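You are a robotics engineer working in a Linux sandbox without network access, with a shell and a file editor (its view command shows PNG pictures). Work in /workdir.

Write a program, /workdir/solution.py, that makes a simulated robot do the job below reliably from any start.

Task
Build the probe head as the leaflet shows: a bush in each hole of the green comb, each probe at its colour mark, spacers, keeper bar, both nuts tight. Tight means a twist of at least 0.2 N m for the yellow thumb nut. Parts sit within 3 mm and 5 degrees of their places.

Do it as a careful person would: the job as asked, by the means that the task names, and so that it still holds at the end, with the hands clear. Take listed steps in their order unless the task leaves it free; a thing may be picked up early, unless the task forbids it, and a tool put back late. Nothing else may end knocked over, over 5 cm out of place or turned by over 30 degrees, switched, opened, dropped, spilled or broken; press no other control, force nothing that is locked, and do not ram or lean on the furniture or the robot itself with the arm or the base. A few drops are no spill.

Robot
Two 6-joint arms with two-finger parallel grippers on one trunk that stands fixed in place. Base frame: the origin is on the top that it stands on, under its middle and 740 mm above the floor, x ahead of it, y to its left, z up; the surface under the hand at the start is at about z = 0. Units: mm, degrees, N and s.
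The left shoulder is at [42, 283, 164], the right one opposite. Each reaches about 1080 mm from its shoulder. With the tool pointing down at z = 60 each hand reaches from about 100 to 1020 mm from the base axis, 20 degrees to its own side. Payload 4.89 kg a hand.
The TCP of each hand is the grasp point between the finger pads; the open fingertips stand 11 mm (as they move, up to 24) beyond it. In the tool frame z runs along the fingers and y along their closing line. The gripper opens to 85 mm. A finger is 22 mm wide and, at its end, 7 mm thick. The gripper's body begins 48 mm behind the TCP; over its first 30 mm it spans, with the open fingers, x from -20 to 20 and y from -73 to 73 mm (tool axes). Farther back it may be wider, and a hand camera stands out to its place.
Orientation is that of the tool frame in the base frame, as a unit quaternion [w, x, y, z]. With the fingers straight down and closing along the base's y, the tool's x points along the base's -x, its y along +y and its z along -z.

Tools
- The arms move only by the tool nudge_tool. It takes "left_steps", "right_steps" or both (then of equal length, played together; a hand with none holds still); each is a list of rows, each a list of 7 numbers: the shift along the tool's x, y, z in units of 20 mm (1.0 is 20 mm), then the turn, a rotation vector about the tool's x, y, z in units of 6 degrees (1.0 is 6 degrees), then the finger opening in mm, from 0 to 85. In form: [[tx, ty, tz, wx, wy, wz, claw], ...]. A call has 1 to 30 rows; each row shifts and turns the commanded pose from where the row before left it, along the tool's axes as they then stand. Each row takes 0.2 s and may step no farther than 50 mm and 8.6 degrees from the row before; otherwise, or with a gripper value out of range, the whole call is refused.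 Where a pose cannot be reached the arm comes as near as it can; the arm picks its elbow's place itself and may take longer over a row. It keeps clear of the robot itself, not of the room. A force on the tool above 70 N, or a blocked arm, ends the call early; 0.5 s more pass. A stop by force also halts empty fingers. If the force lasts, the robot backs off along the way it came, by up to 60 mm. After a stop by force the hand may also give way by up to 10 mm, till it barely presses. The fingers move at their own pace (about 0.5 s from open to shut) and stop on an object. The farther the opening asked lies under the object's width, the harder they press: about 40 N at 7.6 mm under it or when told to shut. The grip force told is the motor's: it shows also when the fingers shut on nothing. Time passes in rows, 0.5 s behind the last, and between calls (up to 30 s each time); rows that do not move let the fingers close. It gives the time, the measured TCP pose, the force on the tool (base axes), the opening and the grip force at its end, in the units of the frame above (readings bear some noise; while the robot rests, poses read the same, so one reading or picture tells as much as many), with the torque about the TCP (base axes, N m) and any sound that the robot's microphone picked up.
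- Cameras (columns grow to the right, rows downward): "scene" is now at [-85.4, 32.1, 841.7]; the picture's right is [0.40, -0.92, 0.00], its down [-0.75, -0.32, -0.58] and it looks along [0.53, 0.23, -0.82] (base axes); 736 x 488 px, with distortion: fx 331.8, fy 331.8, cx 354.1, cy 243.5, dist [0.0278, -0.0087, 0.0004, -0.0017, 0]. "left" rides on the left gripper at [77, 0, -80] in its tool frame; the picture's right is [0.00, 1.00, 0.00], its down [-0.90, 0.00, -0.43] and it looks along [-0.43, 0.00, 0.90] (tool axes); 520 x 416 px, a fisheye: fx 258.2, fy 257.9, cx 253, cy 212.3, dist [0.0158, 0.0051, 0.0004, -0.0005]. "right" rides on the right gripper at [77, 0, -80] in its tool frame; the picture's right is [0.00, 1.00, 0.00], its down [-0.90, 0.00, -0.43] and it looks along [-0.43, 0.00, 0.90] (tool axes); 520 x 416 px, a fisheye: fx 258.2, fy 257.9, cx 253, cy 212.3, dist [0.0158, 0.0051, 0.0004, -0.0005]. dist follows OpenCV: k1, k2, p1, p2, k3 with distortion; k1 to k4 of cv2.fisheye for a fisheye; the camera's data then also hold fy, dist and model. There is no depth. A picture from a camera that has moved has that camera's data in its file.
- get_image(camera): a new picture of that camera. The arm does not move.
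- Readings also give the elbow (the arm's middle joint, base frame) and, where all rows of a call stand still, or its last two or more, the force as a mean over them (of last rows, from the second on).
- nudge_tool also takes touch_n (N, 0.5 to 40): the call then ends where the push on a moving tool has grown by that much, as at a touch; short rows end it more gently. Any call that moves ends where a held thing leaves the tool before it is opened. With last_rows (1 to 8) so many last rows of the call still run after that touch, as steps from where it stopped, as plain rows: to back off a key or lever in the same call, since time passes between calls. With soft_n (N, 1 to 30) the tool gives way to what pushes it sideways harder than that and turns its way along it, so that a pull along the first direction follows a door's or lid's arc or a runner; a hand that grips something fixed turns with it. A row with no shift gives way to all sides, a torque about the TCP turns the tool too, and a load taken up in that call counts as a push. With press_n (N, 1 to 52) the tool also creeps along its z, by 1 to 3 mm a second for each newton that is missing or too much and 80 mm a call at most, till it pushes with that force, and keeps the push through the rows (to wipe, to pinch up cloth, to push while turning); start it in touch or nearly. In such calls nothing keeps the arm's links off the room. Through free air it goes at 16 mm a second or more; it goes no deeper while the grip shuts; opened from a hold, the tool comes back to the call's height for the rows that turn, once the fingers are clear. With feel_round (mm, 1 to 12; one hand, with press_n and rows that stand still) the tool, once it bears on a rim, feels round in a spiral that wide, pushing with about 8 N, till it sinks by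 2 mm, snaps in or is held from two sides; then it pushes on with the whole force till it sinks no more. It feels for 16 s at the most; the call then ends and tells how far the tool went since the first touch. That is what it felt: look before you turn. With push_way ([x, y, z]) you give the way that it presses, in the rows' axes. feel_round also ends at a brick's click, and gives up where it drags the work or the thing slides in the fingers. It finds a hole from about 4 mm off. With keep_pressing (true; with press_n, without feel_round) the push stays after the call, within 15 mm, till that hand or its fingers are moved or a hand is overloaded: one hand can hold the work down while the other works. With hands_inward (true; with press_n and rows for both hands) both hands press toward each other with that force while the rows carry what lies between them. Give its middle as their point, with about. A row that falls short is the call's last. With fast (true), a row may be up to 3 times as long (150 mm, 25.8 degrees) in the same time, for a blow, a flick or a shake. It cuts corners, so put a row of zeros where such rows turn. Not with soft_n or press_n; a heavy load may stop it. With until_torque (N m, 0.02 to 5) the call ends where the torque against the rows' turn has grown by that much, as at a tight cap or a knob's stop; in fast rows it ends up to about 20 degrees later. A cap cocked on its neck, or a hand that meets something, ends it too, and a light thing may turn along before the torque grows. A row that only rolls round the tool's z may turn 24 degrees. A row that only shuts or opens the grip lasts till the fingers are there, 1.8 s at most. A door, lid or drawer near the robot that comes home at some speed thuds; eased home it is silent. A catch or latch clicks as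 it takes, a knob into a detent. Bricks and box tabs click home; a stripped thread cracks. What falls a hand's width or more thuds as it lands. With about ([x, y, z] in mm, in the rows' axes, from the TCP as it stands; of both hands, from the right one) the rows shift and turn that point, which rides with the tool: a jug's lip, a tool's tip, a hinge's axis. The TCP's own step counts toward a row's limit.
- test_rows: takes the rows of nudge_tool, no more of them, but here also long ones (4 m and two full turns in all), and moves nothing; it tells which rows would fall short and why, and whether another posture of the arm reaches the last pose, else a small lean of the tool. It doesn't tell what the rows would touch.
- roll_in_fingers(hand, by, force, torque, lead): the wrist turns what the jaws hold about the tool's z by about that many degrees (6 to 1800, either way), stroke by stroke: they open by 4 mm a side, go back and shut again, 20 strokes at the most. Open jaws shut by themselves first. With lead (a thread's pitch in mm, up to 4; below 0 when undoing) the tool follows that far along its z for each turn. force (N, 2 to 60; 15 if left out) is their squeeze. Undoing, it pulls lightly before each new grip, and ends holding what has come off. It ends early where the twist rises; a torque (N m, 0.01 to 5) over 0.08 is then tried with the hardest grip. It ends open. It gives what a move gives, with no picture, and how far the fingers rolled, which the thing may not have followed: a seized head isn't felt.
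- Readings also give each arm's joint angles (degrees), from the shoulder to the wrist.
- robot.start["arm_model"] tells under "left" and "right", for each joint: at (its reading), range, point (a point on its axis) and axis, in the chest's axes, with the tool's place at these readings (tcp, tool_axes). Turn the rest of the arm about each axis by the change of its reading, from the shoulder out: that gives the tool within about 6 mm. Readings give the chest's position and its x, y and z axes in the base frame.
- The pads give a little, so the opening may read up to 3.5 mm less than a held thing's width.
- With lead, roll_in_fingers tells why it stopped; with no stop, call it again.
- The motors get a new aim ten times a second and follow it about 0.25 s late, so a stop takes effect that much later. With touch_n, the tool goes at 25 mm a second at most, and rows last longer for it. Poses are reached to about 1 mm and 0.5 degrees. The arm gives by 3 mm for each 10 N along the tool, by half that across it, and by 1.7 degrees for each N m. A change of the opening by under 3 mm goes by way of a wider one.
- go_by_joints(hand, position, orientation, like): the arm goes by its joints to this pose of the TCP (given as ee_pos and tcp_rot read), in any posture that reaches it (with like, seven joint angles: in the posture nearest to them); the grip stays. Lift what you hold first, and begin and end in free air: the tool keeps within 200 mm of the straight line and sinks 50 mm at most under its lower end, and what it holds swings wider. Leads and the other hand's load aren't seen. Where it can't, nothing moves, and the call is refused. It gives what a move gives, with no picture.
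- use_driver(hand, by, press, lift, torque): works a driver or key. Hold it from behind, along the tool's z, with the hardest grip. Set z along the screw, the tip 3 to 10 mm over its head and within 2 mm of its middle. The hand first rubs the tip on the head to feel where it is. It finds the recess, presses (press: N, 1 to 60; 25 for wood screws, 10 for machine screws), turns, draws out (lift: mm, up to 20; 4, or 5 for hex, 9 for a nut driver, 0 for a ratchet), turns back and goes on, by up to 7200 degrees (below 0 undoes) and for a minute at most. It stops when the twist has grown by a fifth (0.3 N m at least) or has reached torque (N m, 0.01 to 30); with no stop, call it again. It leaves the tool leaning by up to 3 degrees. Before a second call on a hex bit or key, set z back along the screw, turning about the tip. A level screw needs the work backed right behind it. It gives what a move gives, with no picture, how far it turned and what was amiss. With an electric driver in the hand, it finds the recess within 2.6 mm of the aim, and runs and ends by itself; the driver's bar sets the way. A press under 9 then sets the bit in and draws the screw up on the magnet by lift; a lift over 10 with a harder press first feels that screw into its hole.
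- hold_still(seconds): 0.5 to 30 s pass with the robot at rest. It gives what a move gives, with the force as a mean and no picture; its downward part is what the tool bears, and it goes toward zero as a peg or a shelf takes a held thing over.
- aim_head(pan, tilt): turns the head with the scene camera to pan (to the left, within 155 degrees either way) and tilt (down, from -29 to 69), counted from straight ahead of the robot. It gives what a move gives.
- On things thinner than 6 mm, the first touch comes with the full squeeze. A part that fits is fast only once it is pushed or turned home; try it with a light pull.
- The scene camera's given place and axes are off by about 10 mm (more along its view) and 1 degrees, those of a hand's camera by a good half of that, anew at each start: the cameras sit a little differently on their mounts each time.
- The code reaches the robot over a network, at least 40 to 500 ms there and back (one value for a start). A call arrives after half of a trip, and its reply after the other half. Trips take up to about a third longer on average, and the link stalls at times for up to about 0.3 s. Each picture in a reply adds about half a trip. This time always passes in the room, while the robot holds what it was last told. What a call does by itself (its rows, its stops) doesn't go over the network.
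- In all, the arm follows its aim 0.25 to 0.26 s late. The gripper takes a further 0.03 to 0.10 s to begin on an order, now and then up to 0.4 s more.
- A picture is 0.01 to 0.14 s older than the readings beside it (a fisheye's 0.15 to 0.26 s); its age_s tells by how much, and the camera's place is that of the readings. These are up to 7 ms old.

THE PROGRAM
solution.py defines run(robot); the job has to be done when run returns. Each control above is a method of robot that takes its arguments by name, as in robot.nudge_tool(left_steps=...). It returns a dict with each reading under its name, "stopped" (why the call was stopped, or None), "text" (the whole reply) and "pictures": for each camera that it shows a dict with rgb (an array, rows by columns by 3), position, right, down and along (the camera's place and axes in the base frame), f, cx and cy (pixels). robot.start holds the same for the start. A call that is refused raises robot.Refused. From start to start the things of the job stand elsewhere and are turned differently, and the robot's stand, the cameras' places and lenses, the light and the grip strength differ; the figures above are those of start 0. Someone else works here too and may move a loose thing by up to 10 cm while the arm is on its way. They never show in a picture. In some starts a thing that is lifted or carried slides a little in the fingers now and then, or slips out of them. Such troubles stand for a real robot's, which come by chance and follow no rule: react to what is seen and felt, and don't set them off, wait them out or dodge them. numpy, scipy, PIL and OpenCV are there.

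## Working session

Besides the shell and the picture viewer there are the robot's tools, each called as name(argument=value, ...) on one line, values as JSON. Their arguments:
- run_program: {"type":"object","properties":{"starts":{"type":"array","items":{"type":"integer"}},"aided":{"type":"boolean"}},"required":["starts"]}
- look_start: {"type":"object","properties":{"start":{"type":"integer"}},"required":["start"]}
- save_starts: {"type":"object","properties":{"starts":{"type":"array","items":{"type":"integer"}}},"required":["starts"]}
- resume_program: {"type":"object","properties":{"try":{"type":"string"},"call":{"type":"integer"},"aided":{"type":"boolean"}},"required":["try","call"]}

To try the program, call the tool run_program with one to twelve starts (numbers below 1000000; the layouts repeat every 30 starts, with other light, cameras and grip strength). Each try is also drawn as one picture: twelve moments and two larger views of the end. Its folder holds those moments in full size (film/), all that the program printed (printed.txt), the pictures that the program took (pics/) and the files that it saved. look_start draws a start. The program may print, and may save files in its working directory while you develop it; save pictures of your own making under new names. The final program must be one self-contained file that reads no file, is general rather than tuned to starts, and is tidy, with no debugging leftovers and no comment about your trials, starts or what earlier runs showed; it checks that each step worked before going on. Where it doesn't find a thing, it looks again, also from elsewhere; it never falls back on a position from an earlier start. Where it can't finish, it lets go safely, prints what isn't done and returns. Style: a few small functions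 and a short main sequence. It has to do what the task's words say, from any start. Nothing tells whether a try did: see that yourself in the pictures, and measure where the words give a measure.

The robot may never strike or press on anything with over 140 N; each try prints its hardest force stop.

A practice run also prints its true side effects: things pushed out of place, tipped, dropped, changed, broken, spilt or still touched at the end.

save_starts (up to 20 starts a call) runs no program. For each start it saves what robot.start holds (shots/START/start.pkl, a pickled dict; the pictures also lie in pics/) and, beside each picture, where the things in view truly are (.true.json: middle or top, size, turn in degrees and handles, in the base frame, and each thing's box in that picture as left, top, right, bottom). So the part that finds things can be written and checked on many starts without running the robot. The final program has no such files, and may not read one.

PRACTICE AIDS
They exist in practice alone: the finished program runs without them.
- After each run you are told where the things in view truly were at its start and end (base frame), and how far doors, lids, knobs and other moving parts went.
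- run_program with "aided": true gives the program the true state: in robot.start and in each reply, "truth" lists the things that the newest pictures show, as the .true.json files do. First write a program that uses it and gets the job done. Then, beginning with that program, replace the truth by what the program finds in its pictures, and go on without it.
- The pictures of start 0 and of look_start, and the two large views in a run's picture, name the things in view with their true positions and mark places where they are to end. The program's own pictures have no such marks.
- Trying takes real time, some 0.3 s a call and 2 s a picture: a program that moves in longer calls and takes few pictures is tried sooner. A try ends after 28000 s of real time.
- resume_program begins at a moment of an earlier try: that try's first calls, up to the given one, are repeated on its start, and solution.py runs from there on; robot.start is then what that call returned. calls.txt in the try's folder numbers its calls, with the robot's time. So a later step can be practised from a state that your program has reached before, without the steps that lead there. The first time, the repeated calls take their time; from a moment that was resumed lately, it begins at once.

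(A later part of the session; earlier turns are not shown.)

```bash
cd /workdir; ls; ls dev runs | head -150; wc -l dev/p*.py
```

```text
dev
pics
runs
shots
solution.py
start0
tools_show.py
dev:
ba.py
base0.py
build.sh
cam.py
combfit.py
crop.py
data1.py
ed.py
exp.py
f.sh
mont.py
mounts.pkl
off.py
only.py
ortho.py
p1_geom.py
p2_shapes.py
p3_sight.py
p4_arm.py
p5_bench.py
p6_job.py
pr.sh
st.py
state.py
t_cal.py
t_survey.py
tail.py

runs:
002_start0
003_start7
004_start37
004_start7
005_start0
005_start37
005_start6
005_start7
006_start37
006_start67
006_start7
007_start0
007_start1
007_start10
007_start12
007_start16
007_start19
007_start3
007_start5
007_start6
008_start7
009_start0
009_start6
010_start0
011_start0
011_start1
011_start10
011_start12
011_start15
011_start16
011_start19
011_start5
011_start6
011_start7
012_start1
012_start10
012_start11
012_start12
012_start15
012_start19
012_start2
012_start5
012_start6
012_start9
013_start1
013_start10
013_start13
013_start14
013_start15
013_start17
013_start18
013_start3
013_start4
013_start5
013_start6
013_start8
014_start1
014_start30
014_start32
014_start37
014_start39
014_start41
014_start42
014_start45
014_start46
014_start48
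014_start49
014_start6
015_start31
015_start32
015_start36
015_start38
015_start39
015_start40
015_start41
015_start45
015_start47
015_start6
015_start69
015_start75
016_start36
016_start39
016_start66
016_start68
016_start69
016_start70
016_start71
016_start72
016_start76
016_start77
016_start79
   76 dev/p1_geom.py
  224 dev/p2_shapes.py
  353 dev/p3_sight.py
  138 dev/p4_arm.py
  244 dev/p5_bench.py
  440 dev/p6_job.py
 1475 total
```

```bash
cd /workdir; cat dev/p1_geom.py dev/p2_shapes.py
```

```text
"""Builds the probe head of the leaflet: bushes, probes, spacers, keeper bar and thumb nuts."""
import contextlib
import copy
import functools
import itertools

import cv2
import numpy as np
from scipy.ndimage import maximum_filter
from scipy.optimize import least_squares
from scipy.spatial.transform import Rotation

inv, norm = np.linalg.inv, np.linalg.norm


class GiveUp(Exception):
    """The job cannot be carried on."""


class Mishap(Exception):
    """A step went wrong; it may be tried again after a fresh look."""


# ---------------------------------------------------------------- frames (4 x 4; mm, degrees)

def frame(pos=(0, 0, 0), turn=(0, 0, 0)):
    pose = np.eye(4)
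    pose[:3, :3] = Rotation.from_rotvec(np.radians(turn)).as_matrix()
    pose[:3, 3] = pos
    return pose


def flat(x, y, yaw=0, z=0):
    return frame((x, y, z), (0, 0, yaw))


def raised(pose, by):
    pose = pose.copy()
    pose[2, 3] += by
    return pose


def apply(pose, points):
    return points @ np.swapaxes(pose[..., :3, :3], -1, -2) + pose[..., None, :3, 3]


def bearing(vector):
    return np.degrees(np.arctan2(vector[1], vector[0]))


def along(angle):
    return np.array([np.cos(np.radians(angle)), np.sin(np.radians(angle))])


def wrap(angle):
    return (angle + 180) % 360 - 180


def unit(vectors):
    return vectors / (norm(vectors, axis=-1, keepdims=True) + 1e-9)


def tool_pose(pos, yaw, pitch=0, lean=0):
    """Fingers down, camera behind them as seen along yaw; pitch swings the fingers forward and lean to the left."""
    return frame(pos, (0, 0, yaw)) @ frame(turn=(lean, 0, 0)) @ frame(turn=(0, 180 - pitch, 0))


def attitude(tool):
    """The tool's yaw, pitch and lean."""
    yaw, level = bearing(tool[:3, 1]) - 90, norm(tool[:2, 1])
    return yaw, bearing((-tool[2, 2] / level, tool[:2, 2] @ along(yaw))), bearing((level, tool[2, 1]))


def first(candidates, test, limit=None):
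    return next(filter(test, itertools.islice(candidates, limit)), None)


# ---------------------------------------------------------------- shapes

def box(x, y, bottom, top, half_x, half_y):
    return x, y, bottom, top, half_x, half_y, 0


def rod(x, y, bottom, top, radius):
    return x, y, bottom, top, 0, 0, radius


def ring(x, y, z, radius):
    """Points on a level circle, each followed by its tangent."""
    a = np.linspace(0, 2 * np.pi, int(8 + 1.4 * radius), endpoint=False)
    return np.c_[x + radius * np.cos(a), y + radius * np.sin(a), z + 0 * a, -np.sin(a), np.cos(a), 0 * a]


def border(x, y, z, half_x, half_y):
    """Points on a level rectangle, each followed by its tangent."""
    def spread(half):
        return np.linspace(-1, 1, int(2 * np.sqrt(half)) - 1)[:, None] * (half - 2.5)
    return np.vstack([[x, y + s * half_y, z, 1, 0, 0] + spread(half_x) * np.eye(6)[0] for s in (-1, 1)] +
                     [[x + s * half_x, y, z, 0, 1, 0] + spread(half_y) * np.eye(6)[1] for s in (-1, 1)])


class Shape:
    """Boxes and upright rods with holes and marks drawn on them, and more solids around them to keep clear of."""

    def __init__(self, solids, drawn=(), around=()):
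        self.solids, self.bulk, self.drawn = np.array(solids, float), np.array([*solids, *around], float), drawn
        lines, flanks = list(drawn), [np.zeros((0, 4))]
        for x, y, bottom, top, half_x, half_y, radius in solids:
            if radius:
                lines += [ring(x, y, z, radius) for z in (bottom, top) if radius > 5]
                heights = np.linspace(bottom, top, int((top - bottom) / 3.5) + 3)[1:-1]
                flanks += [[[x, y, z, side * radius] for z in heights for side in (-1, 1)]]
            else:
                lines.append(border(x, y, top, half_x, half_y))
        self.lines, self.flanks = np.vstack(lines), np.vstack(flanks)

    def plus(self, other, x, z):
        """This shape with another one standing on it, which takes up room and hides edges but adds none."""
        shape, added = copy.copy(self), other.solids + (x, 0, z, z, 0, 0, 0)
        shape.solids, shape.bulk = np.vstack([self.solids, added]), np.vstack([self.bulk, added])
        return shape

    def edges(self, eye):
        """The edge points that an eye sees, and their tangents (all in the shape's own frame)."""
        centre, radius = self.flanks[:, :2], self.flanks[:, 3:]
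        toward = eye[:2] - centre
        lean = radius / np.maximum(norm(toward, axis=1, keepdims=True), np.abs(radius))
        rim = centre + radius * (lean * unit(toward) + np.sqrt(1 - lean ** 2) * unit(toward)[:, ::-1] * (-1, 1))
        flanks = np.c_[rim, self.flanks[:, 2], np.tile((0, 0, 1), (len(rim), 1))]
        edges = np.vstack([self.lines, flanks])
        edges = edges[~self.hides(edges[:, :3], eye)]
        return edges[:, :3], edges[:, 3:]

    def hides(self, points, eye, swell=-0.25):
        """Whether the shape stands between each point and the eye."""
        x, y, bottom, top, half_x, half_y, radius = self.solids.T
        half = np.c_[half_x + radius, half_y + radius, (top - bottom) / 2] + swell
        start, way = points[:, None] - np.c_[x, y, (top + bottom) / 2], (eye - points)[:, None] + 1e-9
        ends = np.stack([(-half - start) / way, (half - start) / way])
        enter, leave = ends.min(0).max(-1).clip(0), ends.max(0).min(-1).clip(None, 1)
        nearest = np.clip(-(start * way)[..., :2].sum(-1) / (way[..., :2] ** 2).sum(-1), enter, leave)
        inside = norm((start + nearest[..., None] * way)[..., :2], axis=-1) < radius + swell
        return ((enter < leave) & (inside | (radius == 0))).any(1)

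    def gap(self, points):
        """Distance of each point from the shape; below zero inside it."""
        x, y, bottom, top, half_x, half_y, radius = self.bulk.T
        dx, dy = np.abs(points[:, :1] - x) - half_x, np.abs(points[:, 1:2] - y) - half_y
        sideways = np.hypot(dx.clip(0), dy.clip(0)) + np.maximum(dx, dy).clip(None, 0) - radius
        return np.maximum(sideways, np.maximum(bottom - points[:, 2:], points[:, 2:] - top)).min(1)

    @functools.cache
    def skin(self, step):
        """Points spread over the surface."""
        points = []
        for x, y, bottom, top, half_x, half_y, radius in self.solids:
            half = np.array([half_x + radius, half_y + radius, (top - bottom) / 2])
            grid = np.stack(np.meshgrid(*[np.linspace(-1, 1, int(2 * h / step) + 2) for h in half]), -1).reshape(-1, 3)
            grid = grid[np.abs(grid).max(1) == 1]
            if radius:
                grid[:, :2] = unit(grid[:, :2]) * np.abs(grid[:, :2]).max(1, keepdims=True)
            points.append(grid * half + (x, y, (top + bottom) / 2))
        return np.vstack(points)


class Gleaming(Shape):
    """A bright rod that lies with its -x side up: it shows a streak where it mirrors the light from above."""

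    def edges(self, eye):
        points, tangents = super().edges(eye)
        _, _, bottom, top, _, _, radius = self.solids[0]
        mirror = bearing(unit(eye[:2]) + (-1, 0))
        streak = [(*radius * along(mirror + side), z) for side in (-16, 16) for z in np.linspace(bottom + 2, top - 2, 12)]
        return np.vstack([points, streak]), np.vstack([tangents, np.tile((0, 0, 1), (len(streak), 1))])


class Thing:
    """A shape at a pose; the loose parts also have a kind."""

    def __init__(self, shape, pose, kind=None, score=0):
        self.shape, self.pose, self.kind, self.score = shape, pose, kind, score

    def at(self, pose, score=0):
        return Thing(self.shape, pose, self.kind, score)

    def gap(self, points):
        return self.shape.gap(apply(inv(self.pose), points))

    def skin(self, step):
        return apply(self.pose, self.shape.skin(step))

    def edges(self, eye):
        points, tangents = self.shape.edges((inv(self.pose) @ (*eye, 1))[:3])
        return apply(self.pose, points), tangents @ self.pose[:3, :3].T

    @property
    def middle(self):
        """The middle of its widest piece."""
        solids = self.shape.solids
        return (self.pose @ (0, 0, solids[solids[:, 5:].sum(1).argmax(), 2:4].mean(), 1))[:3]

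    @property
    def is_upright(self):
        return self.pose[2, 2] > 0.995


def fingertip(opening):
    """How far the fingertips stand beyond the TCP."""
    return np.interp(opening, (35, 50, 60, 85), (24, 21, 19, 11))


def hand_shape(opening):
    """The gripper with its camera, in the tool frame."""
    tip, half = fingertip(opening), opening / 2
    fingers = [part for side in (-1, 1) for part in (
        box(0, side * (half + 4), tip - 14, tip, 11, 4),
        box(0, side * (half + 7), tip - 38, tip - 14, 11, 7),
        box(0, side * (half + 16), tip - 56, tip - 38, 15, 16))]
    return Shape(fingers + [box(0, 0, -90, -48, 20, max(half + 32, 66)), rod(0, 0, -200, -70, 40),
                            box(69, 0, -110, -66, 31, 22), box(-48, 0, -130, -90, 10, 20)])


@functools.cache
def hand_skin(opening):
    return hand_shape(opening).skin(8)


HOLES, STUDS = (-90, -54, -18, 18, 54, 90), (-128, 128)
COMB_TOP, STUD_TOP, MARK_Y = 56, 98, -17.7
COMB = Shape([box(0, 0, 16, COMB_TOP, 146, 22), box(0, 0, 0, 16, 147.2, 49)] +
             [rod(x, 0, COMB_TOP, STUD_TOP, 4) for x in STUDS],
             [ring(x, 0, COMB_TOP, 8.2) for x in HOLES] + [border(x, MARK_Y, COMB_TOP, 7, 3.7) for x in HOLES] +
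             [border(0, 0, 16, 146, 22)] + [ring(x, y, 16, 4.5) for x in (-136.5, 136.5) for y in (-38, 38)] +
             [ring(x, 0, z, 4) for x in STUDS for z in (COMB_TOP, STUD_TOP)],
             around=[box(0, 36, 16, 39, 97, 14)])
SOCKETS = [(x, y) for x in (-30, 30) for y in (-60, 0, 60)]
BAR_RESTS = [box(-100, y, 8, 18, 22, 7) for y in (-10, 90)]
LEAD_TRAYS = [box(203, 0, 0, 5, 100, 450), box(224, 0, 5, 9, 100, 450)]
BUSH_RACK = Shape([box(0, 0, 8, 38, 55, 85), box(-40, 40, 0, 8, 100, 150)], [ring(x, y, 38, 8.5) for x, y in SOCKETS],
                  around=BAR_RESTS + LEAD_TRAYS)
LEAFLET = [box(171 + 0.58 * z, 52, z, z + 20, 80, 225) for z in range(0, 280, 20)]
BIN, NEXT_BENCH = box(-30, -395, 0, 100, 165, 100), box(0, 1400, 0, 1, 1500, 500)
WALLS = [box(430, 0, 0, 900, 100, 1500), box(0, -605, 0, 900, 1500, 100)]
PROBE_RACK = Shape([box(0, 0, 8, 54, 55, 85), box(-40, -40, 0, 8, 100, 150)], [ring(x, y, 54, 8.5) for x, y in SOCKETS],
                   around=[*LEAFLET, BIN, NEXT_BENCH, *WALLS])
SHOULDER = Shape([box(117, 0, 95, 232, 118, 66), rod(0, 0, 0, 232, 95)])
MAST = Thing(Shape([rod(0, 0, 0, 110, 45), rod(0, 0, 110, 160, 62), rod(-35, 0, 160, 800, 45)]), np.eye(4))


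class Kind:
    """A sort of part, with z up its axis from the foot, which goes in first.

    It is gripped at the height grip. Its foot meets the comb at the height mouth and ends at the height seat.
    For some of its solids, paint gives two tints between which their colour lies."""

    def __init__(self, name, shape, grip, mouth, seat, paint):
        self.name, self.shape, self.grip, self.mouth, self.seat, self.paint = name, shape, grip, mouth, seat, paint
        self.length, widths = shape.solids[-1, 3], 2 * shape.solids[:, 5:].sum(1)
        self.width, self.foot_width, self.shank = widths.max(), widths[0], shape.solids[widths.argmax(), 2]
        self.head = Shape(shape.solids[widths.argmax():], [line for line in shape.drawn if line[0, 2] > 0])
        self.least_score = 0.2 if {BRASS, YELLOW} & set(paint.values()) else 0.3

    def seated(self, pose):
        """The part as it shows with its shank in a hole."""
        return Thing(self.head, pose, self)

    def standing(self, floor):
        ways = [frame((0, 0, floor)), frame((0, 0, floor + self.length), (0, 180, 0))]
        return [Thing(self.shape, pose, self) for pose in ways[:2 if self.shank else 1] if self.length < 50]

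    def lying(self, floor):
        radius = (self.foot_width if self.shank > self.length / 2 else self.width) / 2
        pose = frame((-self.length / 2, 0, floor + radius), (0, bearing((self.width / 2 - radius, self.shank or 1)), 0))
        shape = Gleaming(self.shape.solids, self.shape.drawn) if self is SPACER else self.shape
        return [Thing(shape, flat(0, 0, yaw) @ pose, self)
                for yaw in range(0, 360 if self.shank else 180, 12 if self.length < 50 else 6)]

    @property
    def rests(self):
        """The poses in which it can rest on the bench, the upright one first."""
        return [np.eye(4)] if self is BAR else [part.pose for part in self.standing(0) + self.lying(0)[:1]]


def tube(bore, *solids):
    return Shape(solids, [ring(0, 0, z, bore) for z in (0, solids[-1][3])])


CREAM, STEEL = ((-0.03, -0.4, -0.9), (0.35, 0.06, 2)), ((-0.12, -0.13, -1.1), (0.2, 0.2, 1))
RED, BLACK = ((0.4, -0.4, -3), (2.5, 0.5, 0.3)), ((-0.2, -0.3, -3), (0.3, 0.4, -0.45))
YELLOW, BRASS = ((0, -2.5, -1), (0.6, -0.4, 2)), ((0, -1.5, -1.2), (0.5, -0.25, 1))
BUSH = Kind("bush", tube(5, rod(0, 0, 0, 28, 8), rod(0, 0, 28, 38, 12)), 33.5, COMB_TOP, 28, {1: CREAM})
PROBE = Shape([rod(0, 0, 0, 44, 4), rod(0, 0, 44, 58, 8.1), rod(0, 0, 58, 71, 3.2), rod(0, 0, 71, 79, 4)], [ring(0, 0, 0, 4)])
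RED_PROBE = Kind("red probe", PROBE, 51, 66, 22, {1: RED, 3: BRASS})
BLACK_PROBE = Kind("black probe", PROBE, 51, 66, 22, {1: BLACK, 3: BRASS})
SPACER = Kind("spacer", tube(4.6, rod(0, 0, 0, 24, 9)), 17, STUD_TOP, COMB_TOP, {0: STEEL})
NUT = Kind("nut", tube(4.2, rod(0, 0, 0, 4, 9), rod(0, 0, 4, 16, 13.8)), 12, STUD_TOP, 88, {1: YELLOW})
BAR = Kind("keeper bar", Shape([box(0, 0, 0, 8, 142, 15)], [ring(x, 0, 8, 5.5) for x in HOLES] +
                               [ring(x, 0, 8, 4.5) for x in STUDS]), 5, STUD_TOP, 80, {})
PLACES = {BUSH: HOLES, RED_PROBE: HOLES, BLACK_PROBE: HOLES, SPACER: STUDS, BAR: (0,), NUT: STUDS}
RACKED = {BUSH_RACK: (BUSH,), PROBE_RACK: (RED_PROBE, BLACK_PROBE)}
```

```bash
cd /workdir; cat dev/p3_sight.py
```

```text
# ---------------------------------------------------------------- sight

CAMERA = frame((77, 0, -80), (0, -25.5, 0)) @ frame(turn=(0, 0, 90))


def sample(image, pixels, method=cv2.INTER_LINEAR):
    """The image's values at these pixels; zero outside it."""
    count = pixels.size // 2
    grid = np.resize(pixels.astype(np.float32), (count // 256 + 1, 256, 2))
    values = cv2.remap(image, grid, None, method).reshape(-1, *image.shape[2:])
    return values[:count].reshape(*pixels.shape[:-1], *image.shape[2:])


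def edge_field(image, noise=None):
    """For each pixel, how clearly a sharp edge runs through it and which way (as a doubled angle); and the noise."""
    smooth = cv2.GaussianBlur(image, None, 0.7)
    dx, dy = (cv2.Sobel(smooth, -1, *order, scale=1 / 8) for order in ((1, 0), (0, 1)))
    field = np.dstack([(dx * dx - dy * dy).sum(2), (2 * dx * dy).sum(2), (dx * dx + dy * dy).sum(2)])
    field = cv2.GaussianBlur(field, None, 0.6)
    slope = np.sqrt(field[..., 2]) + 1e-6
    noise = noise or float(np.percentile(slope[20:250, 80:-80], 25))
    ridge = (slope - cv2.GaussianBlur(slope, None, 2)).clip(0)
    weight = 1.2 * ridge / (ridge + noise) / slope ** 2
    return cv2.GaussianBlur(field[..., :2] * weight[..., None], None, 0.8), noise


def doubled(normals):
    return np.c_[normals[:, 0] ** 2 - normals[:, 1] ** 2, 2 * normals[:, 0] * normals[:, 1]]


class View:
    """One picture of a hand's fisheye camera."""

    def __init__(self, picture, arm):
        axes = Rotation.from_matrix(np.transpose([picture[key] for key in ("right", "down", "along")]))
        self.arm, self.told = arm, frame(picture["position"], axes.as_rotvec(degrees=True))
        self.focal, self.centre = np.array([picture["f"], picture["fy"]]), np.array([picture["cx"], picture["cy"]])
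        self.bend = [*picture["dist"][::-1], 1]
        self.image = np.log(picture["rgb"].astype(np.float32) + 20)
        self.field, self.noise = edge_field(self.image)
        self.fingers = Shape([*hand_shape(arm.width).solids[:6], box(0, 0, -90, -58, 20, 60)])
        self.mask()

    @property
    def tool(self):
        return raised(self.told, self.arm.level) @ inv(CAMERA)

    @property
    def pose(self):
        return raised(self.told, self.arm.level) @ self.arm.mount

    def mask(self, *things):
        """Leaves out the picture's rim and what the fingers and these things cover."""
        height, width = self.image.shape[:2]
        pixels = np.stack(np.meshgrid(np.arange(1.5, width, 4), np.arange(1.5, height, 4)), -1)
        eye, shut = self.pose[:3, 3], norm(pixels - self.centre, axis=-1) > 1.06 * self.focal[0]
        for thing in (Thing(self.fingers, self.tool), *things):
            local = apply(inv(thing.pose), np.vstack([eye, eye + 400 * self.rays(pixels).reshape(-1, 3)]))
            shut |= thing.shape.hides(local[1:], local[0], swell=1).reshape(shut.shape)
        shut[[0, -1]] = shut[:, [0, -1]] = True
        self.open = cv2.resize((~shut).astype(np.float32), (width, height)).round()
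        return self

    def project(self, points):
        local = apply(inv(self.pose), points)
        radius = np.hypot(local[..., 0], local[..., 1]) + 1e-9
        angle = np.arctan2(radius, local[..., 2])
        return local[..., :2] * (angle * np.polyval(self.bend, angle ** 2) / radius)[..., None] * self.focal + self.centre

    def rays(self, pixels):
        offset = (pixels - self.centre) / self.focal
        angle = bent = norm(offset, axis=-1, keepdims=True)
        for _ in range(4):
            angle = bent / np.polyval(self.bend, angle ** 2)
        return np.concatenate([unit(offset) * np.sin(angle), np.cos(angle)], -1) @ self.pose[:3, :3].T

    def sees(self, point):
        return sample(self.open, self.project(point[None]))[0] == 1

    def outline(self, thing):
        """The thing's edge points as seen from here, their normals in the picture, and how broadside they show."""
        eye = self.pose[:3, 3]
        points, tangents = thing.edges(eye)
        broadside = norm(np.cross(tangents, unit(points - eye)), axis=1)
        return points, unit(self.project(points + tangents / 10) - self.project(points))[:, ::-1] * (-1, 1), broadside

    def agreement(self, thing, shifts):
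        """For each shift of the thing and each of its edge points: the picture's support, and how much that counts."""
        points, normals, broadside = self.outline(thing)
        pixels = self.project(points + shifts[:, None])
        weight = sample(self.open, pixels) * broadside ** 2
        return np.array([(sample(self.field, pixels) * doubled(normals)).sum(-1) * weight, weight])

    def misses(self, thing, reach):
        """Edge points, their pixels per mm across the edge, and how far off the picture's edge lies."""
        points, normals, broadside = self.outline(thing)
        pixels, steps = self.project(points), np.arange(-reach - 1, reach + 1.1, 0.5)
        profile = sample(self.image, pixels[:, None] + normals[:, None] * steps[:, None], cv2.INTER_CUBIC)
        contrast, steps = norm(profile[:, 3:] - profile[:, :-3], axis=2), steps[1:-2] + 0.25
        peak = (contrast[:, 1:-1] >= contrast[:, :-2]) & (contrast[:, 1:-1] >= contrast[:, 2:])
        merit = peak * np.sqrt(contrast[:, 1:-1]) * np.exp(-(steps[1:-1] / reach) ** 2)
        best = merit.argmax(1) + 1
        a, b, c = (contrast[np.arange(len(best)), best + i] for i in (-1, 0, 1))
        miss = steps[best] + 0.25 * (a - c) / np.minimum(a - 2 * b + c, -1e-6)
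        slope = np.stack([((self.project(points + e) - pixels) * normals).sum(1) for e in np.eye(3)], 1)
        good = peak.any(1) & (b > 5 * self.noise) & (broadside > 0.5) & (sample(self.open, pixels) == 1)
        return points[good], slope[good], miss[good]


def score(thing, views, shifts=np.zeros((1, 3)), least_count=0):
    """How well the pictures bear the thing out at each shift: near 1 if it is there, near 0 if not."""
    support, count = sum(view.agreement(thing, shifts).sum(-1) for view in views)
    return support / (np.maximum(count, least_count) + 8)


def shows_all_round(part, views):
    """Whether both flanks and both ends of a part show edges, as far as they are in sight."""
    sums = np.full((2, 4), [[0.5], [2]])
    for view in views:
        points, tangents = part.shape.edges((inv(part.pose) @ view.pose)[:3, 3])
        sides = np.where(np.abs(tangents[:, 2]) > 0.7, points[:, 1] > 0, 2 + (points[:, 2] > part.kind.length / 2))
        sums += view.agreement(part, np.zeros((1, 3)))[:, 0] @ np.eye(4)[sides]
    return (sums[0] / sums[1]).min() > 0.08


def colour(points, views):
    """The colour at these points against the bench's: red and blue over green, and brightness (logarithms)."""
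    values = [np.zeros((1, 3))]
    for view in views:
        pixels = view.project(points)
        values.append(sample(view.image, pixels)[sample(view.open, pixels) == 1] - view.arm.grey)
    red, green, blue = np.vstack(values).T
    return np.median([red - green, blue - green, green], axis=1)


def has_its_colours(part, views):
    for index, (low, high) in part.kind.paint.items():
        _, _, bottom, top, _, _, radius = part.kind.shape.solids[index]
        tint = colour(apply(part.pose, ring(0, 0, (bottom + top) / 2, 0.7 * radius)[:, :3]), views)
        if (tint < low).any() or (tint > high).any():
            return False
    return True


def is_real(part, views):
    """Whether a fitted part is really there; any straight edges look rather like the flanks of a lying one."""
    is_lying = abs(part.pose[2, 2]) < 0.9
    return (part.score > part.kind.least_score + 0.1 * (not is_lying) and has_its_colours(part, views)
            and (not is_lying or part.kind.shape is PROBE or shows_all_round(part, views)))


def effect(points, slope, axes):
    """How a small motion along and about these axes moves the edge points across their edges."""
    slope = slope @ axes[:3, :3]
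    return np.c_[slope, np.radians(np.cross(apply(inv(axes), points), slope))]


def solve(effects, misses, give, gone, tolerance):
    """The motion that best removes the misses, heedless of outliers and held back by the give."""
    step, stiffness = np.zeros(len(give)), 1 / (np.array(give, float) ** 2 + 1e-9)
    for _ in range(8):
        weighted = effects.T / (tolerance ** 2 + (misses - effects @ step) ** 2)
        step = np.linalg.solve(weighted @ effects + np.diag(stiffness), weighted @ misses - stiffness * gone)
    return step


def fit(thing, views, give, reaches=(4, 3, 2, 2), axes=np.eye(4)):
    """The thing, moved until its edges lie on those of the pictures; give tells how freely along and about the axes."""
    gone = np.zeros(6)
    for reach in reaches:
        axes = frame(thing.middle - axes[:3, 3]) @ axes
        points, slope, misses = map(np.concatenate, zip(*[view.misses(thing, reach) for view in views]))
        step = solve(effect(points, slope, axes), misses, give, gone, reach / 4)
        thing, gone = thing.at(axes @ frame(step[:3], step[3:]) @ inv(axes) @ thing.pose), gone + step
    return thing.at(thing.pose, score(thing, views)[0])


def square(span, step=1):
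    """Level shifts on a grid."""
    grid = np.arange(-span, span + 0.1, step)
    return np.array([(x, y, 0) for x in grid for y in grid])


def search(things, views, shifts, least_count=0):
    """The best of the things, each tried at all the shifts."""
    scores = np.array([score(thing, views, shifts, least_count) for thing in things])
    best, shift = np.unravel_index(scores.argmax(), scores.shape)
    return things[best].at(frame(shifts[shift]) @ things[best].pose, scores.max())


def follow(thing, views, give, shifts, turns=((0, 0, 0),), axes=np.eye(4)):
    """The thing fitted where it was, or, if that is clearly better, shifted and turned about the axes."""
    pivot = frame(thing.middle - axes[:3, 3]) @ axes
    turned = [thing.at(pivot @ frame(turn=turn) @ inv(pivot) @ thing.pose) for turn in turns]
    turned = [guess for guess in turned if guess.skin(20)[:, 2].min() > -2] or [thing]
    near, far = (fit(guess, views, give, (3, 2, 2), axes) for guess in (thing, search(turned, views, shifts)))
    return far if far.score > near.score + 0.05 else near


def follow_held(part, view):
    """A part between the pads as the view shows it: it may have slid along the fingers, and less likely turned."""
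    give = (0.5, 0.5, 1, 0.1, 1, 0.3) if part.kind is BAR else (0, 0.5, 0.3, 0.5 * (part.kind.shape is PROBE), 0, 0)
    axes = flat(*part.middle[:2], attitude(view.tool)[0], part.middle[2])
    part = last = best = fit(part, [view], np.multiply(give, (0, 1, 0, 1, 0, 1)), (4, 3, 2), axes)
    count = view.agreement(part, np.zeros((1, 3)))[1].sum()
    for slide, swing, margin in ((1, 0, 0.05), (14, 0, 0.05), (14, 24, 0.11)):
        shifts = np.array([(x, 0, z) for x in (-1, 0, 1) for z in np.arange(-min(slide, 7), slide + 0.1, 0.5)])
        turned = [part.at(axes @ frame(turn=(0, turn, 0)) @ inv(axes) @ part.pose) for turn in range(-swing, swing + 1, 3)]
        moved = search(turned, [view], shifts @ view.tool[:3, :3].T, count)
        best, last = moved if moved.score > last.score + margin else best, moved
    return fit(best, [view], give, (3, 2, 2), axes)


class Survey:
    """Several views laid over one another on level planes, to find things anywhere in an area."""

    def __init__(self, views, corner, far_corner, step=1.25):
        self.views, self.step, self.levels = views, step, {}
        self.grid = np.stack(np.meshgrid(*[np.arange(a, b, step) for a, b in zip(corner, far_corner)]), -1)

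    def level(self, z):
        """The views' mean edge field on the plane at this height."""
        if z not in self.levels:
            points = np.dstack([self.grid, np.full(self.grid.shape[:2], z)])
            total, weights = 0, 0.2
            for view in self.views:
                pixels = view.project(points).astype(np.float32)
                steepness = unit(view.pose[:3, 3] - points)[..., 2:].astype(np.float32)
                weight = cv2.remap(view.open, pixels, None, cv2.INTER_LINEAR)[..., None] * steepness.clip(0) ** 3
                field, _ = edge_field(cv2.remap(view.image, pixels, None, cv2.INTER_LINEAR), view.noise)
                total, weights = total + field * weight, weights + weight
            self.levels[z] = cv2.split(total / weights)
        return self.levels[z]

    def match(self, thing):
        """How well the thing's outline from above fits, lengthwise and crosswise, at each place of the area."""
        points, tangents = thing.edges(np.array([0, 0, 1e5]))
        level = np.percentile(points[np.abs(tangents[:, 2]) < 0.1, 2], 65)
        keep = (np.abs(points[:, 2] - level) < 12) & (np.abs(tangents[:, 2]) < 0.7)
        crosswise, product = np.abs(tangents @ thing.pose[:3, 1]) > 0.7, 1
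        for group in (keep & crosswise, keep & ~crosswise):
            cells = (points[group, :2] / self.step).round().astype(int)
            half = np.abs(cells).max()
            kernel = np.zeros((2 * half + 1, 2 * half + 1, 2), np.float32)
            np.add.at(kernel, (cells[:, 1] + half, cells[:, 0] + half), -doubled(unit(tangents[group, :2])) / len(cells))
            product = product * sum(cv2.filter2D(field, -1, part, borderType=cv2.BORDER_CONSTANT)
                                    for field, part in zip(self.level(4 * round(level / 4)), cv2.split(kernel))).clip(0.06)
        return np.sqrt(product)

    def peaks(self, things, count):
        """The likeliest places for the things (given at the origin, each turned a little more than the last)."""
        matches = np.array([self.match(thing) for thing in things])
        tops = np.argwhere((matches > 0.12) & (matches == maximum_filter(matches, (5, 9, 9), mode="wrap")))
        return [things[i].at(flat(*self.grid[row, column]) @ things[i].pose)
                for i, row, column in tops[np.argsort(-matches[tuple(tops.T)])[:count]]]


LEVEL = (10, 10, 0, 0, 0, 10)


def find_flat(shape, views, area):
    """Finds a large thing that stands on the bench, or None."""
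    guesses = Survey(views, *area, 3).peaks([Thing(shape, flat(0, 0, yaw)) for yaw in range(0, 180, 3)], 6)
    best = max((fit(guess.at(guess.pose @ flat(0, 0, yaw)), views, (10, 10, 6, 1, 1, 10), (5, 4, 3, 2, 2))
                for guess in guesses for yaw in (0, 180)), key=lambda guess: guess.score, default=None)
    if best and best.score > 0.45:
        return fit(best.at(flat(*best.pose[:2, 3], bearing(best.pose[:2, 0]))), views, LEVEL)


def find_bar(views, area):
    """Finds the keeper bar, which may lean on something, or None."""
    best, freely = None, functools.partial(fit, give=(20, 10, 20, 8, 8, 10), reaches=(8, 6, 4, 3, 2))
    for z, view in itertools.product((15, 45, 70, 100), views):
        guesses = Survey([view], *area, 3).peaks([Thing(BAR.shape, flat(0, 0, yaw, z), BAR) for yaw in range(0, 180, 3)], 3)
        for guess, tilt in itertools.product(guesses, ((0, 0), (0, -20), (0, 20), (-30, 0), (30, 0))):
            bar = freely(freely(guess.at(guess.pose @ frame(turn=(*tilt, 0))), [view]), views)
            best = bar if bar.score > (best.score if best else 0.4) else best
        if best:
            return fit(search([best], views, np.outer(range(-108, 109, 36), best.pose[:3, 0])), views, (3, 3, 3, 2, 2, 3))


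def rests_on(part, fixtures, floor):
    """Whether the part could lie there: beside or on the fixtures, not in or under them."""
    skin, above = part.skin(5), part.middle + np.outer(range(0, 25, 5), (0, 0, 1))
    gap = min(fixture.gap(skin).min() for fixture in fixtures)
    return gap > -4.2 and (floor == 0 or gap < 3) and all(fixture.gap(above).min() > 3 for fixture in fixtures)


def stands_apart(part, others):
    return all(min(other.gap(part.middle[None])[0], part.gap(other.middle[None])[0]) > 3 for other in others)


def fit_loose(part, views, shifts=square(1)):
    """A loose part fitted to the views, in those ways in which it can have shifted and turned where it rests."""
    axis = part.pose[:3, 2]
    if part.kind is BAR:
        return follow(part, views, (3, 3, 2, 2, 2, 3), shifts, [(0, 0, yaw) for yaw in (-2, 0, 2)])
    if abs(axis[2]) > 0.995:
        return follow(part, views, (3, 3, 0.3, 0, 0, 0), shifts)
    turns = [(0, tilt, yaw) for tilt in (-12, 0, 12) for yaw in range(-10, 11, 5)]
    return follow(part, views, (3, 3, 0.2, 0, 2, 8), shifts, turns, flat(0, 0, bearing(axis)))


def fit_any_way(nut, views):
    """A nut fitted in the way of resting that shows best; from afar it looks much the same leaning or upside down."""
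    def resting(tilt, yaw):
        way = nut.at(flat(0, 0, yaw) @ frame(turn=(0, tilt, 0)))
        return way.at(frame((*(nut.middle - way.middle)[:2], floor - way.skin(4)[:, 2].min())) @ way.pose)

    floor = nut.skin(4)[:, 2].min()
    ways = [[resting(tilt, yaw) for yaw in range(0, 360, 20 if tilt % 180 else 360)] for tilt in (0, 10, 40, 90, 180)]
    fitted = [fit_loose(search(turned, views, square(9, 1.5)), views) for turned in ways]
    return max(fitted, key=lambda way: way.score + 0.07 * (way is fitted[0]))


def find_parts(survey, seated, kinds, fixtures, floors):
    """The round parts in the survey's area, best seen first: the seated ones that are there, and loose ones of the kinds."""
    def views_of(guess):
        return [view for view in survey.views if view.sees(guess.middle)]

    def is_likely(guess):
        views = views_of(guess)
        return views and has_its_colours(guess, views) and score(guess, views)[0] > 0.12

    guesses, parts = list(filter(is_likely, seated)), []
    for kind, floor in itertools.product(set(kinds) - {BAR}, floors):
        for ways in filter(None, (kind.standing(floor), kind.lying(floor))):
            peaks = (guess for guess in survey.peaks(ways, 300) if rests_on(guess, fixtures, floor))
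            guesses += itertools.islice(filter(is_likely, peaks), 12)
    for part in sorted((fit_loose(guess, views_of(guess)) for guess in guesses), key=lambda part: -part.score):
        if views_of(part) and is_real(part, views_of(part)) and stands_apart(part, parts):
            parts.append(part)
    return parts


def calibrate(arm, comb, views):
    """Works out how the camera sits on the hand from views of the comb; gives the comb, or None if they don't agree."""
    seen, guesses = [], [comb.at(comb.pose @ flat(0, 0, yaw, z)) for yaw in (-4, -2, 0, 2, 4) for z in (-6, 0, 6)]
    for view in views:
        own = fit(search(guesses, [view], square(24, 1.5)), [view], (8, 8, 8, 2, 2, 3), (5, 4, 3, 2, 2))
        points = view.misses(own, 2)[0]
        if own.score > 0.4:
            seen.append((view, apply(inv(own.pose), points), view.project(points)))

    def errors(x):
        arm.mount, arm.level = frame(x[:3], x[3:6]), x[6]
        return np.concatenate([(view.project(apply(comb.pose @ flat(*x[7:]), points)) - pixels).ravel()
                               for view, points, pixels in seen] + [x[:7] / (5, 5, 5, 1, 1, 1, 1)])

    x = least_squares(errors, np.zeros(10), loss="cauchy", f_scale=0.7).x
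    if len(seen) >= 4 and np.median(np.abs(errors(x))) < 0.4:
        return fit(comb.at(comb.pose @ flat(*x[7:])), [view.mask() for view in views], LEVEL, (2, 2))
```

```bash
cd /workdir; cat dev/p4_arm.py
```

```text
# ---------------------------------------------------------------- arms

TRAVEL_HEIGHT = 185
SHOULDER_HEIGHT, UPPER_ARM, FOREARM = 164, 425, 392


class Arm:
    """Moves one hand from its measured pose along arcs round its own base."""

    def __init__(self, robot, name):
        self.robot, self.name, self.side = robot, name, 1 if name == "left" else -1
        self.base = np.array(robot.start["arm_model"][name]["point"][0][:2], float)
        self.mount, self.level, self.grey = np.eye(4), 0, None
        self.opening, self.held, self.parked = 85, None, False
        self.read(robot.start)

    def read(self, reply):
        w, x, y, z = reply[self.name + "_tcp_rot"]
        turn = Rotation.from_quat((x, y, z, w)).as_rotvec(degrees=True)
        self.pose = raised(frame(reply[self.name + "_ee_pos"], turn), self.level)
        self.width, self.load = reply[self.name + "_grip_width"], -reply[self.name + "_force"][2]
        if self.held and self.width < 3:
            name, self.held = self.held.kind.name, None
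            raise Mishap(f"the {name} slipped out of the fingers")
        return reply

    @property
    def foot(self):
        """Height of the held part's foot."""
        return (self.pose @ self.held.pose)[2, 3]

    def reach(self, point):
        return norm(point[..., :2] - self.base, axis=-1)

    def heading(self, point):
        """Direction of the arm's plane when its wrist is over this point."""
        return bearing(point[:2] - self.base) + self.side * np.degrees(np.arcsin(min(1, 134 / self.reach(point))))

    def joints(self, tool):
        """The middles of the wrist's three housings and of the elbow, the last joint's angle, and the wrist's fold."""
        centre = tool[:3, 3] - 242 * tool[:3, 2]
        ahead, across = (np.append(along(self.heading(centre) + turn), 0) for turn in (0, 90))
        out = unit(np.cross(tool[:3, 2], across))
        knuckle, shoulder = centre - 100 * out, np.append(self.base, SHOULDER_HEIGHT)
        span = (knuckle - shoulder) @ ahead, (knuckle - shoulder)[2]
        bend = np.arccos(np.clip((UPPER_ARM ** 2 + norm(span) ** 2 - FOREARM ** 2) / (2 * UPPER_ARM * norm(span)), -1, 1))
        elbow = shoulder + UPPER_ARM * along(bearing(span) + np.degrees(bend)) @ (ahead, (0, 0, 1))
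        housings = np.array([centre, knuckle - 40 * out, knuckle + self.side * 127 * across, elbow])
        return housings, bearing(-out @ tool[:3, :2]), np.degrees(np.arcsin(tool[:3, 2] @ across))

    def shoulder(self, tool):
        return Thing(SHOULDER, flat(*self.base, self.heading(self.joints(tool)[0][0]) - 90 * self.side))

    def effort(self, tool):
        """How awkward the pose is for the arm; infinite if it is plainly beyond it."""
        housings, roll, fold = self.joints(tool)
        radius, stretch = self.reach(housings[0]), norm(housings[2] - (*self.base, SHOULDER_HEIGHT))
        is_within_reach = radius > 215 and 152 < stretch < 812 and self.side * self.heading(housings[0]) > -90
        if not is_within_reach or abs(roll) > 165 or abs(fold) > (50 if self.held else 45):
            return np.inf
        strain = max(0, 280 - radius, stretch - 760, 5 * (175 - stretch), 3 * abs(fold) - 90)
        return np.abs(attitude(tool)[1:]).sum() + abs(roll) / 10 + strain / 3

    def leg(self, start, end, lift, radii):
        """Stops from start to end: up by the lift, across at a distance from the base between the radii, and down."""
        def way_up(pose, lift):
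            lifted, radius = raised(pose, np.clip(TRAVEL_HEIGHT - pose[2, 3], 0, lift)), self.reach(pose[:3, 3])
            shifted = frame((*unit(pose[:2, 3] - self.base) * (np.clip(radius, *radii) - radius), 0)) @ lifted
            return [lifted, shifted, raised(shifted, max(TRAVEL_HEIGHT, start[2, 3], end[2, 3]) - shifted[2, 3])]

        return [*way_up(start, lift), *way_up(end, max(lift, 35))[::-1], end]

    def path(self, stops, pace=45, stride=1):
        """Poses, one for each row, that lead from stop to stop without winding the wrist past its end."""
        def polar(tool):
            yaw, *tilt = attitude(tool)
            heading = self.heading(self.joints(tool)[0][0])
            return np.array([self.reach(tool[:3, 3]), bearing(tool[:2, 3] - self.base), tool[2, 3],
                             heading + wrap(yaw - heading), *tilt])

        poses = [stops[0]]
        for a, b in itertools.pairwise(map(polar, stops)):
            length = norm(((b - a)[0], np.radians((b - a)[1]) * max(a[0], b[0]), (b - a)[2]))
            count = int(max(length / pace, norm((b - a)[3:]) / 7.5) / stride + 0.999)
            for radius, angle, z, *turn in np.linspace(a, b, count + 1)[1:]:
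                poses.append(tool_pose((*(self.base + radius * along(angle)), z), *turn))
        return poses

    def rows(self, poses):
        steps = [inv(a) @ b for a, b in itertools.pairwise(poses)]
        return [np.r_[s[:3, 3] / 20, Rotation.from_matrix(s[:3, :3]).as_rotvec(degrees=True) / 6,
                      self.opening].tolist() for s in steps]

    def rest(self, count):
        return [[0, 0, 0, 0, 0, 0, self.opening]] * count

    def can_follow(self, stops):
        poses = first((self.path(stops, stride=1.3 ** i) for i in itertools.count()), lambda poses: len(poses) <= 31)
        return "fall short" not in self.robot.test_rows(**{self.name + "_steps": self.rows(poses)})["text"]

    def play(self, rows, **options):
        """Runs the rows; tells whether they all ran in full."""
        self.parked = False
        for index in range(0, len(rows), 30):
            reply = self.read(self.robot.nudge_tool(**{self.name + "_steps": rows[index:index + 30]}, **options))
            if reply["stopped"] or "out of reach" in reply["text"]:
                return False
        return True

    def move(self, *targets, pace=None):
        pace = pace or (25 if self.held else 45)
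        if not self.play(self.rows(self.path([self.pose, *targets], pace)) + self.rest(2)):
            raise Mishap(f"the {self.name} hand was stopped on its way")

    def feel(self, target, pace, force=4):
        """Moves gently; tells whether it got there without a touch."""
        return self.play(self.rows(self.path([self.pose, target], pace)) + self.rest(1), touch_n=force)

    def lower(self, height, pace, force):
        """Brings the held part's foot down to this height; tells whether it got there without a touch."""
        return self.foot < height or self.feel(raised(self.pose, height - self.foot), pace, force)

    def feel_round(self):
        """Searches for the hole that the held part has just missed; tells whether it was felt."""
        reply = self.read(self.robot.nudge_tool(**{self.name + "_steps": self.rest(5)}, press_n=7, feel_round=4,
                                                push_way=(-self.pose[2, :3]).tolist()))
        return "sank" in (reply["stopped"] or "")

    def grip(self, opening):
        self.opening = min(85.0, opening)
        self.held = None if opening else self.held
        self.play(self.rest(1))

    def look(self):
        view = View(self.robot.get_image(camera=self.name)["pictures"][self.name], self)
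        self.pose = view.tool
        return view
```

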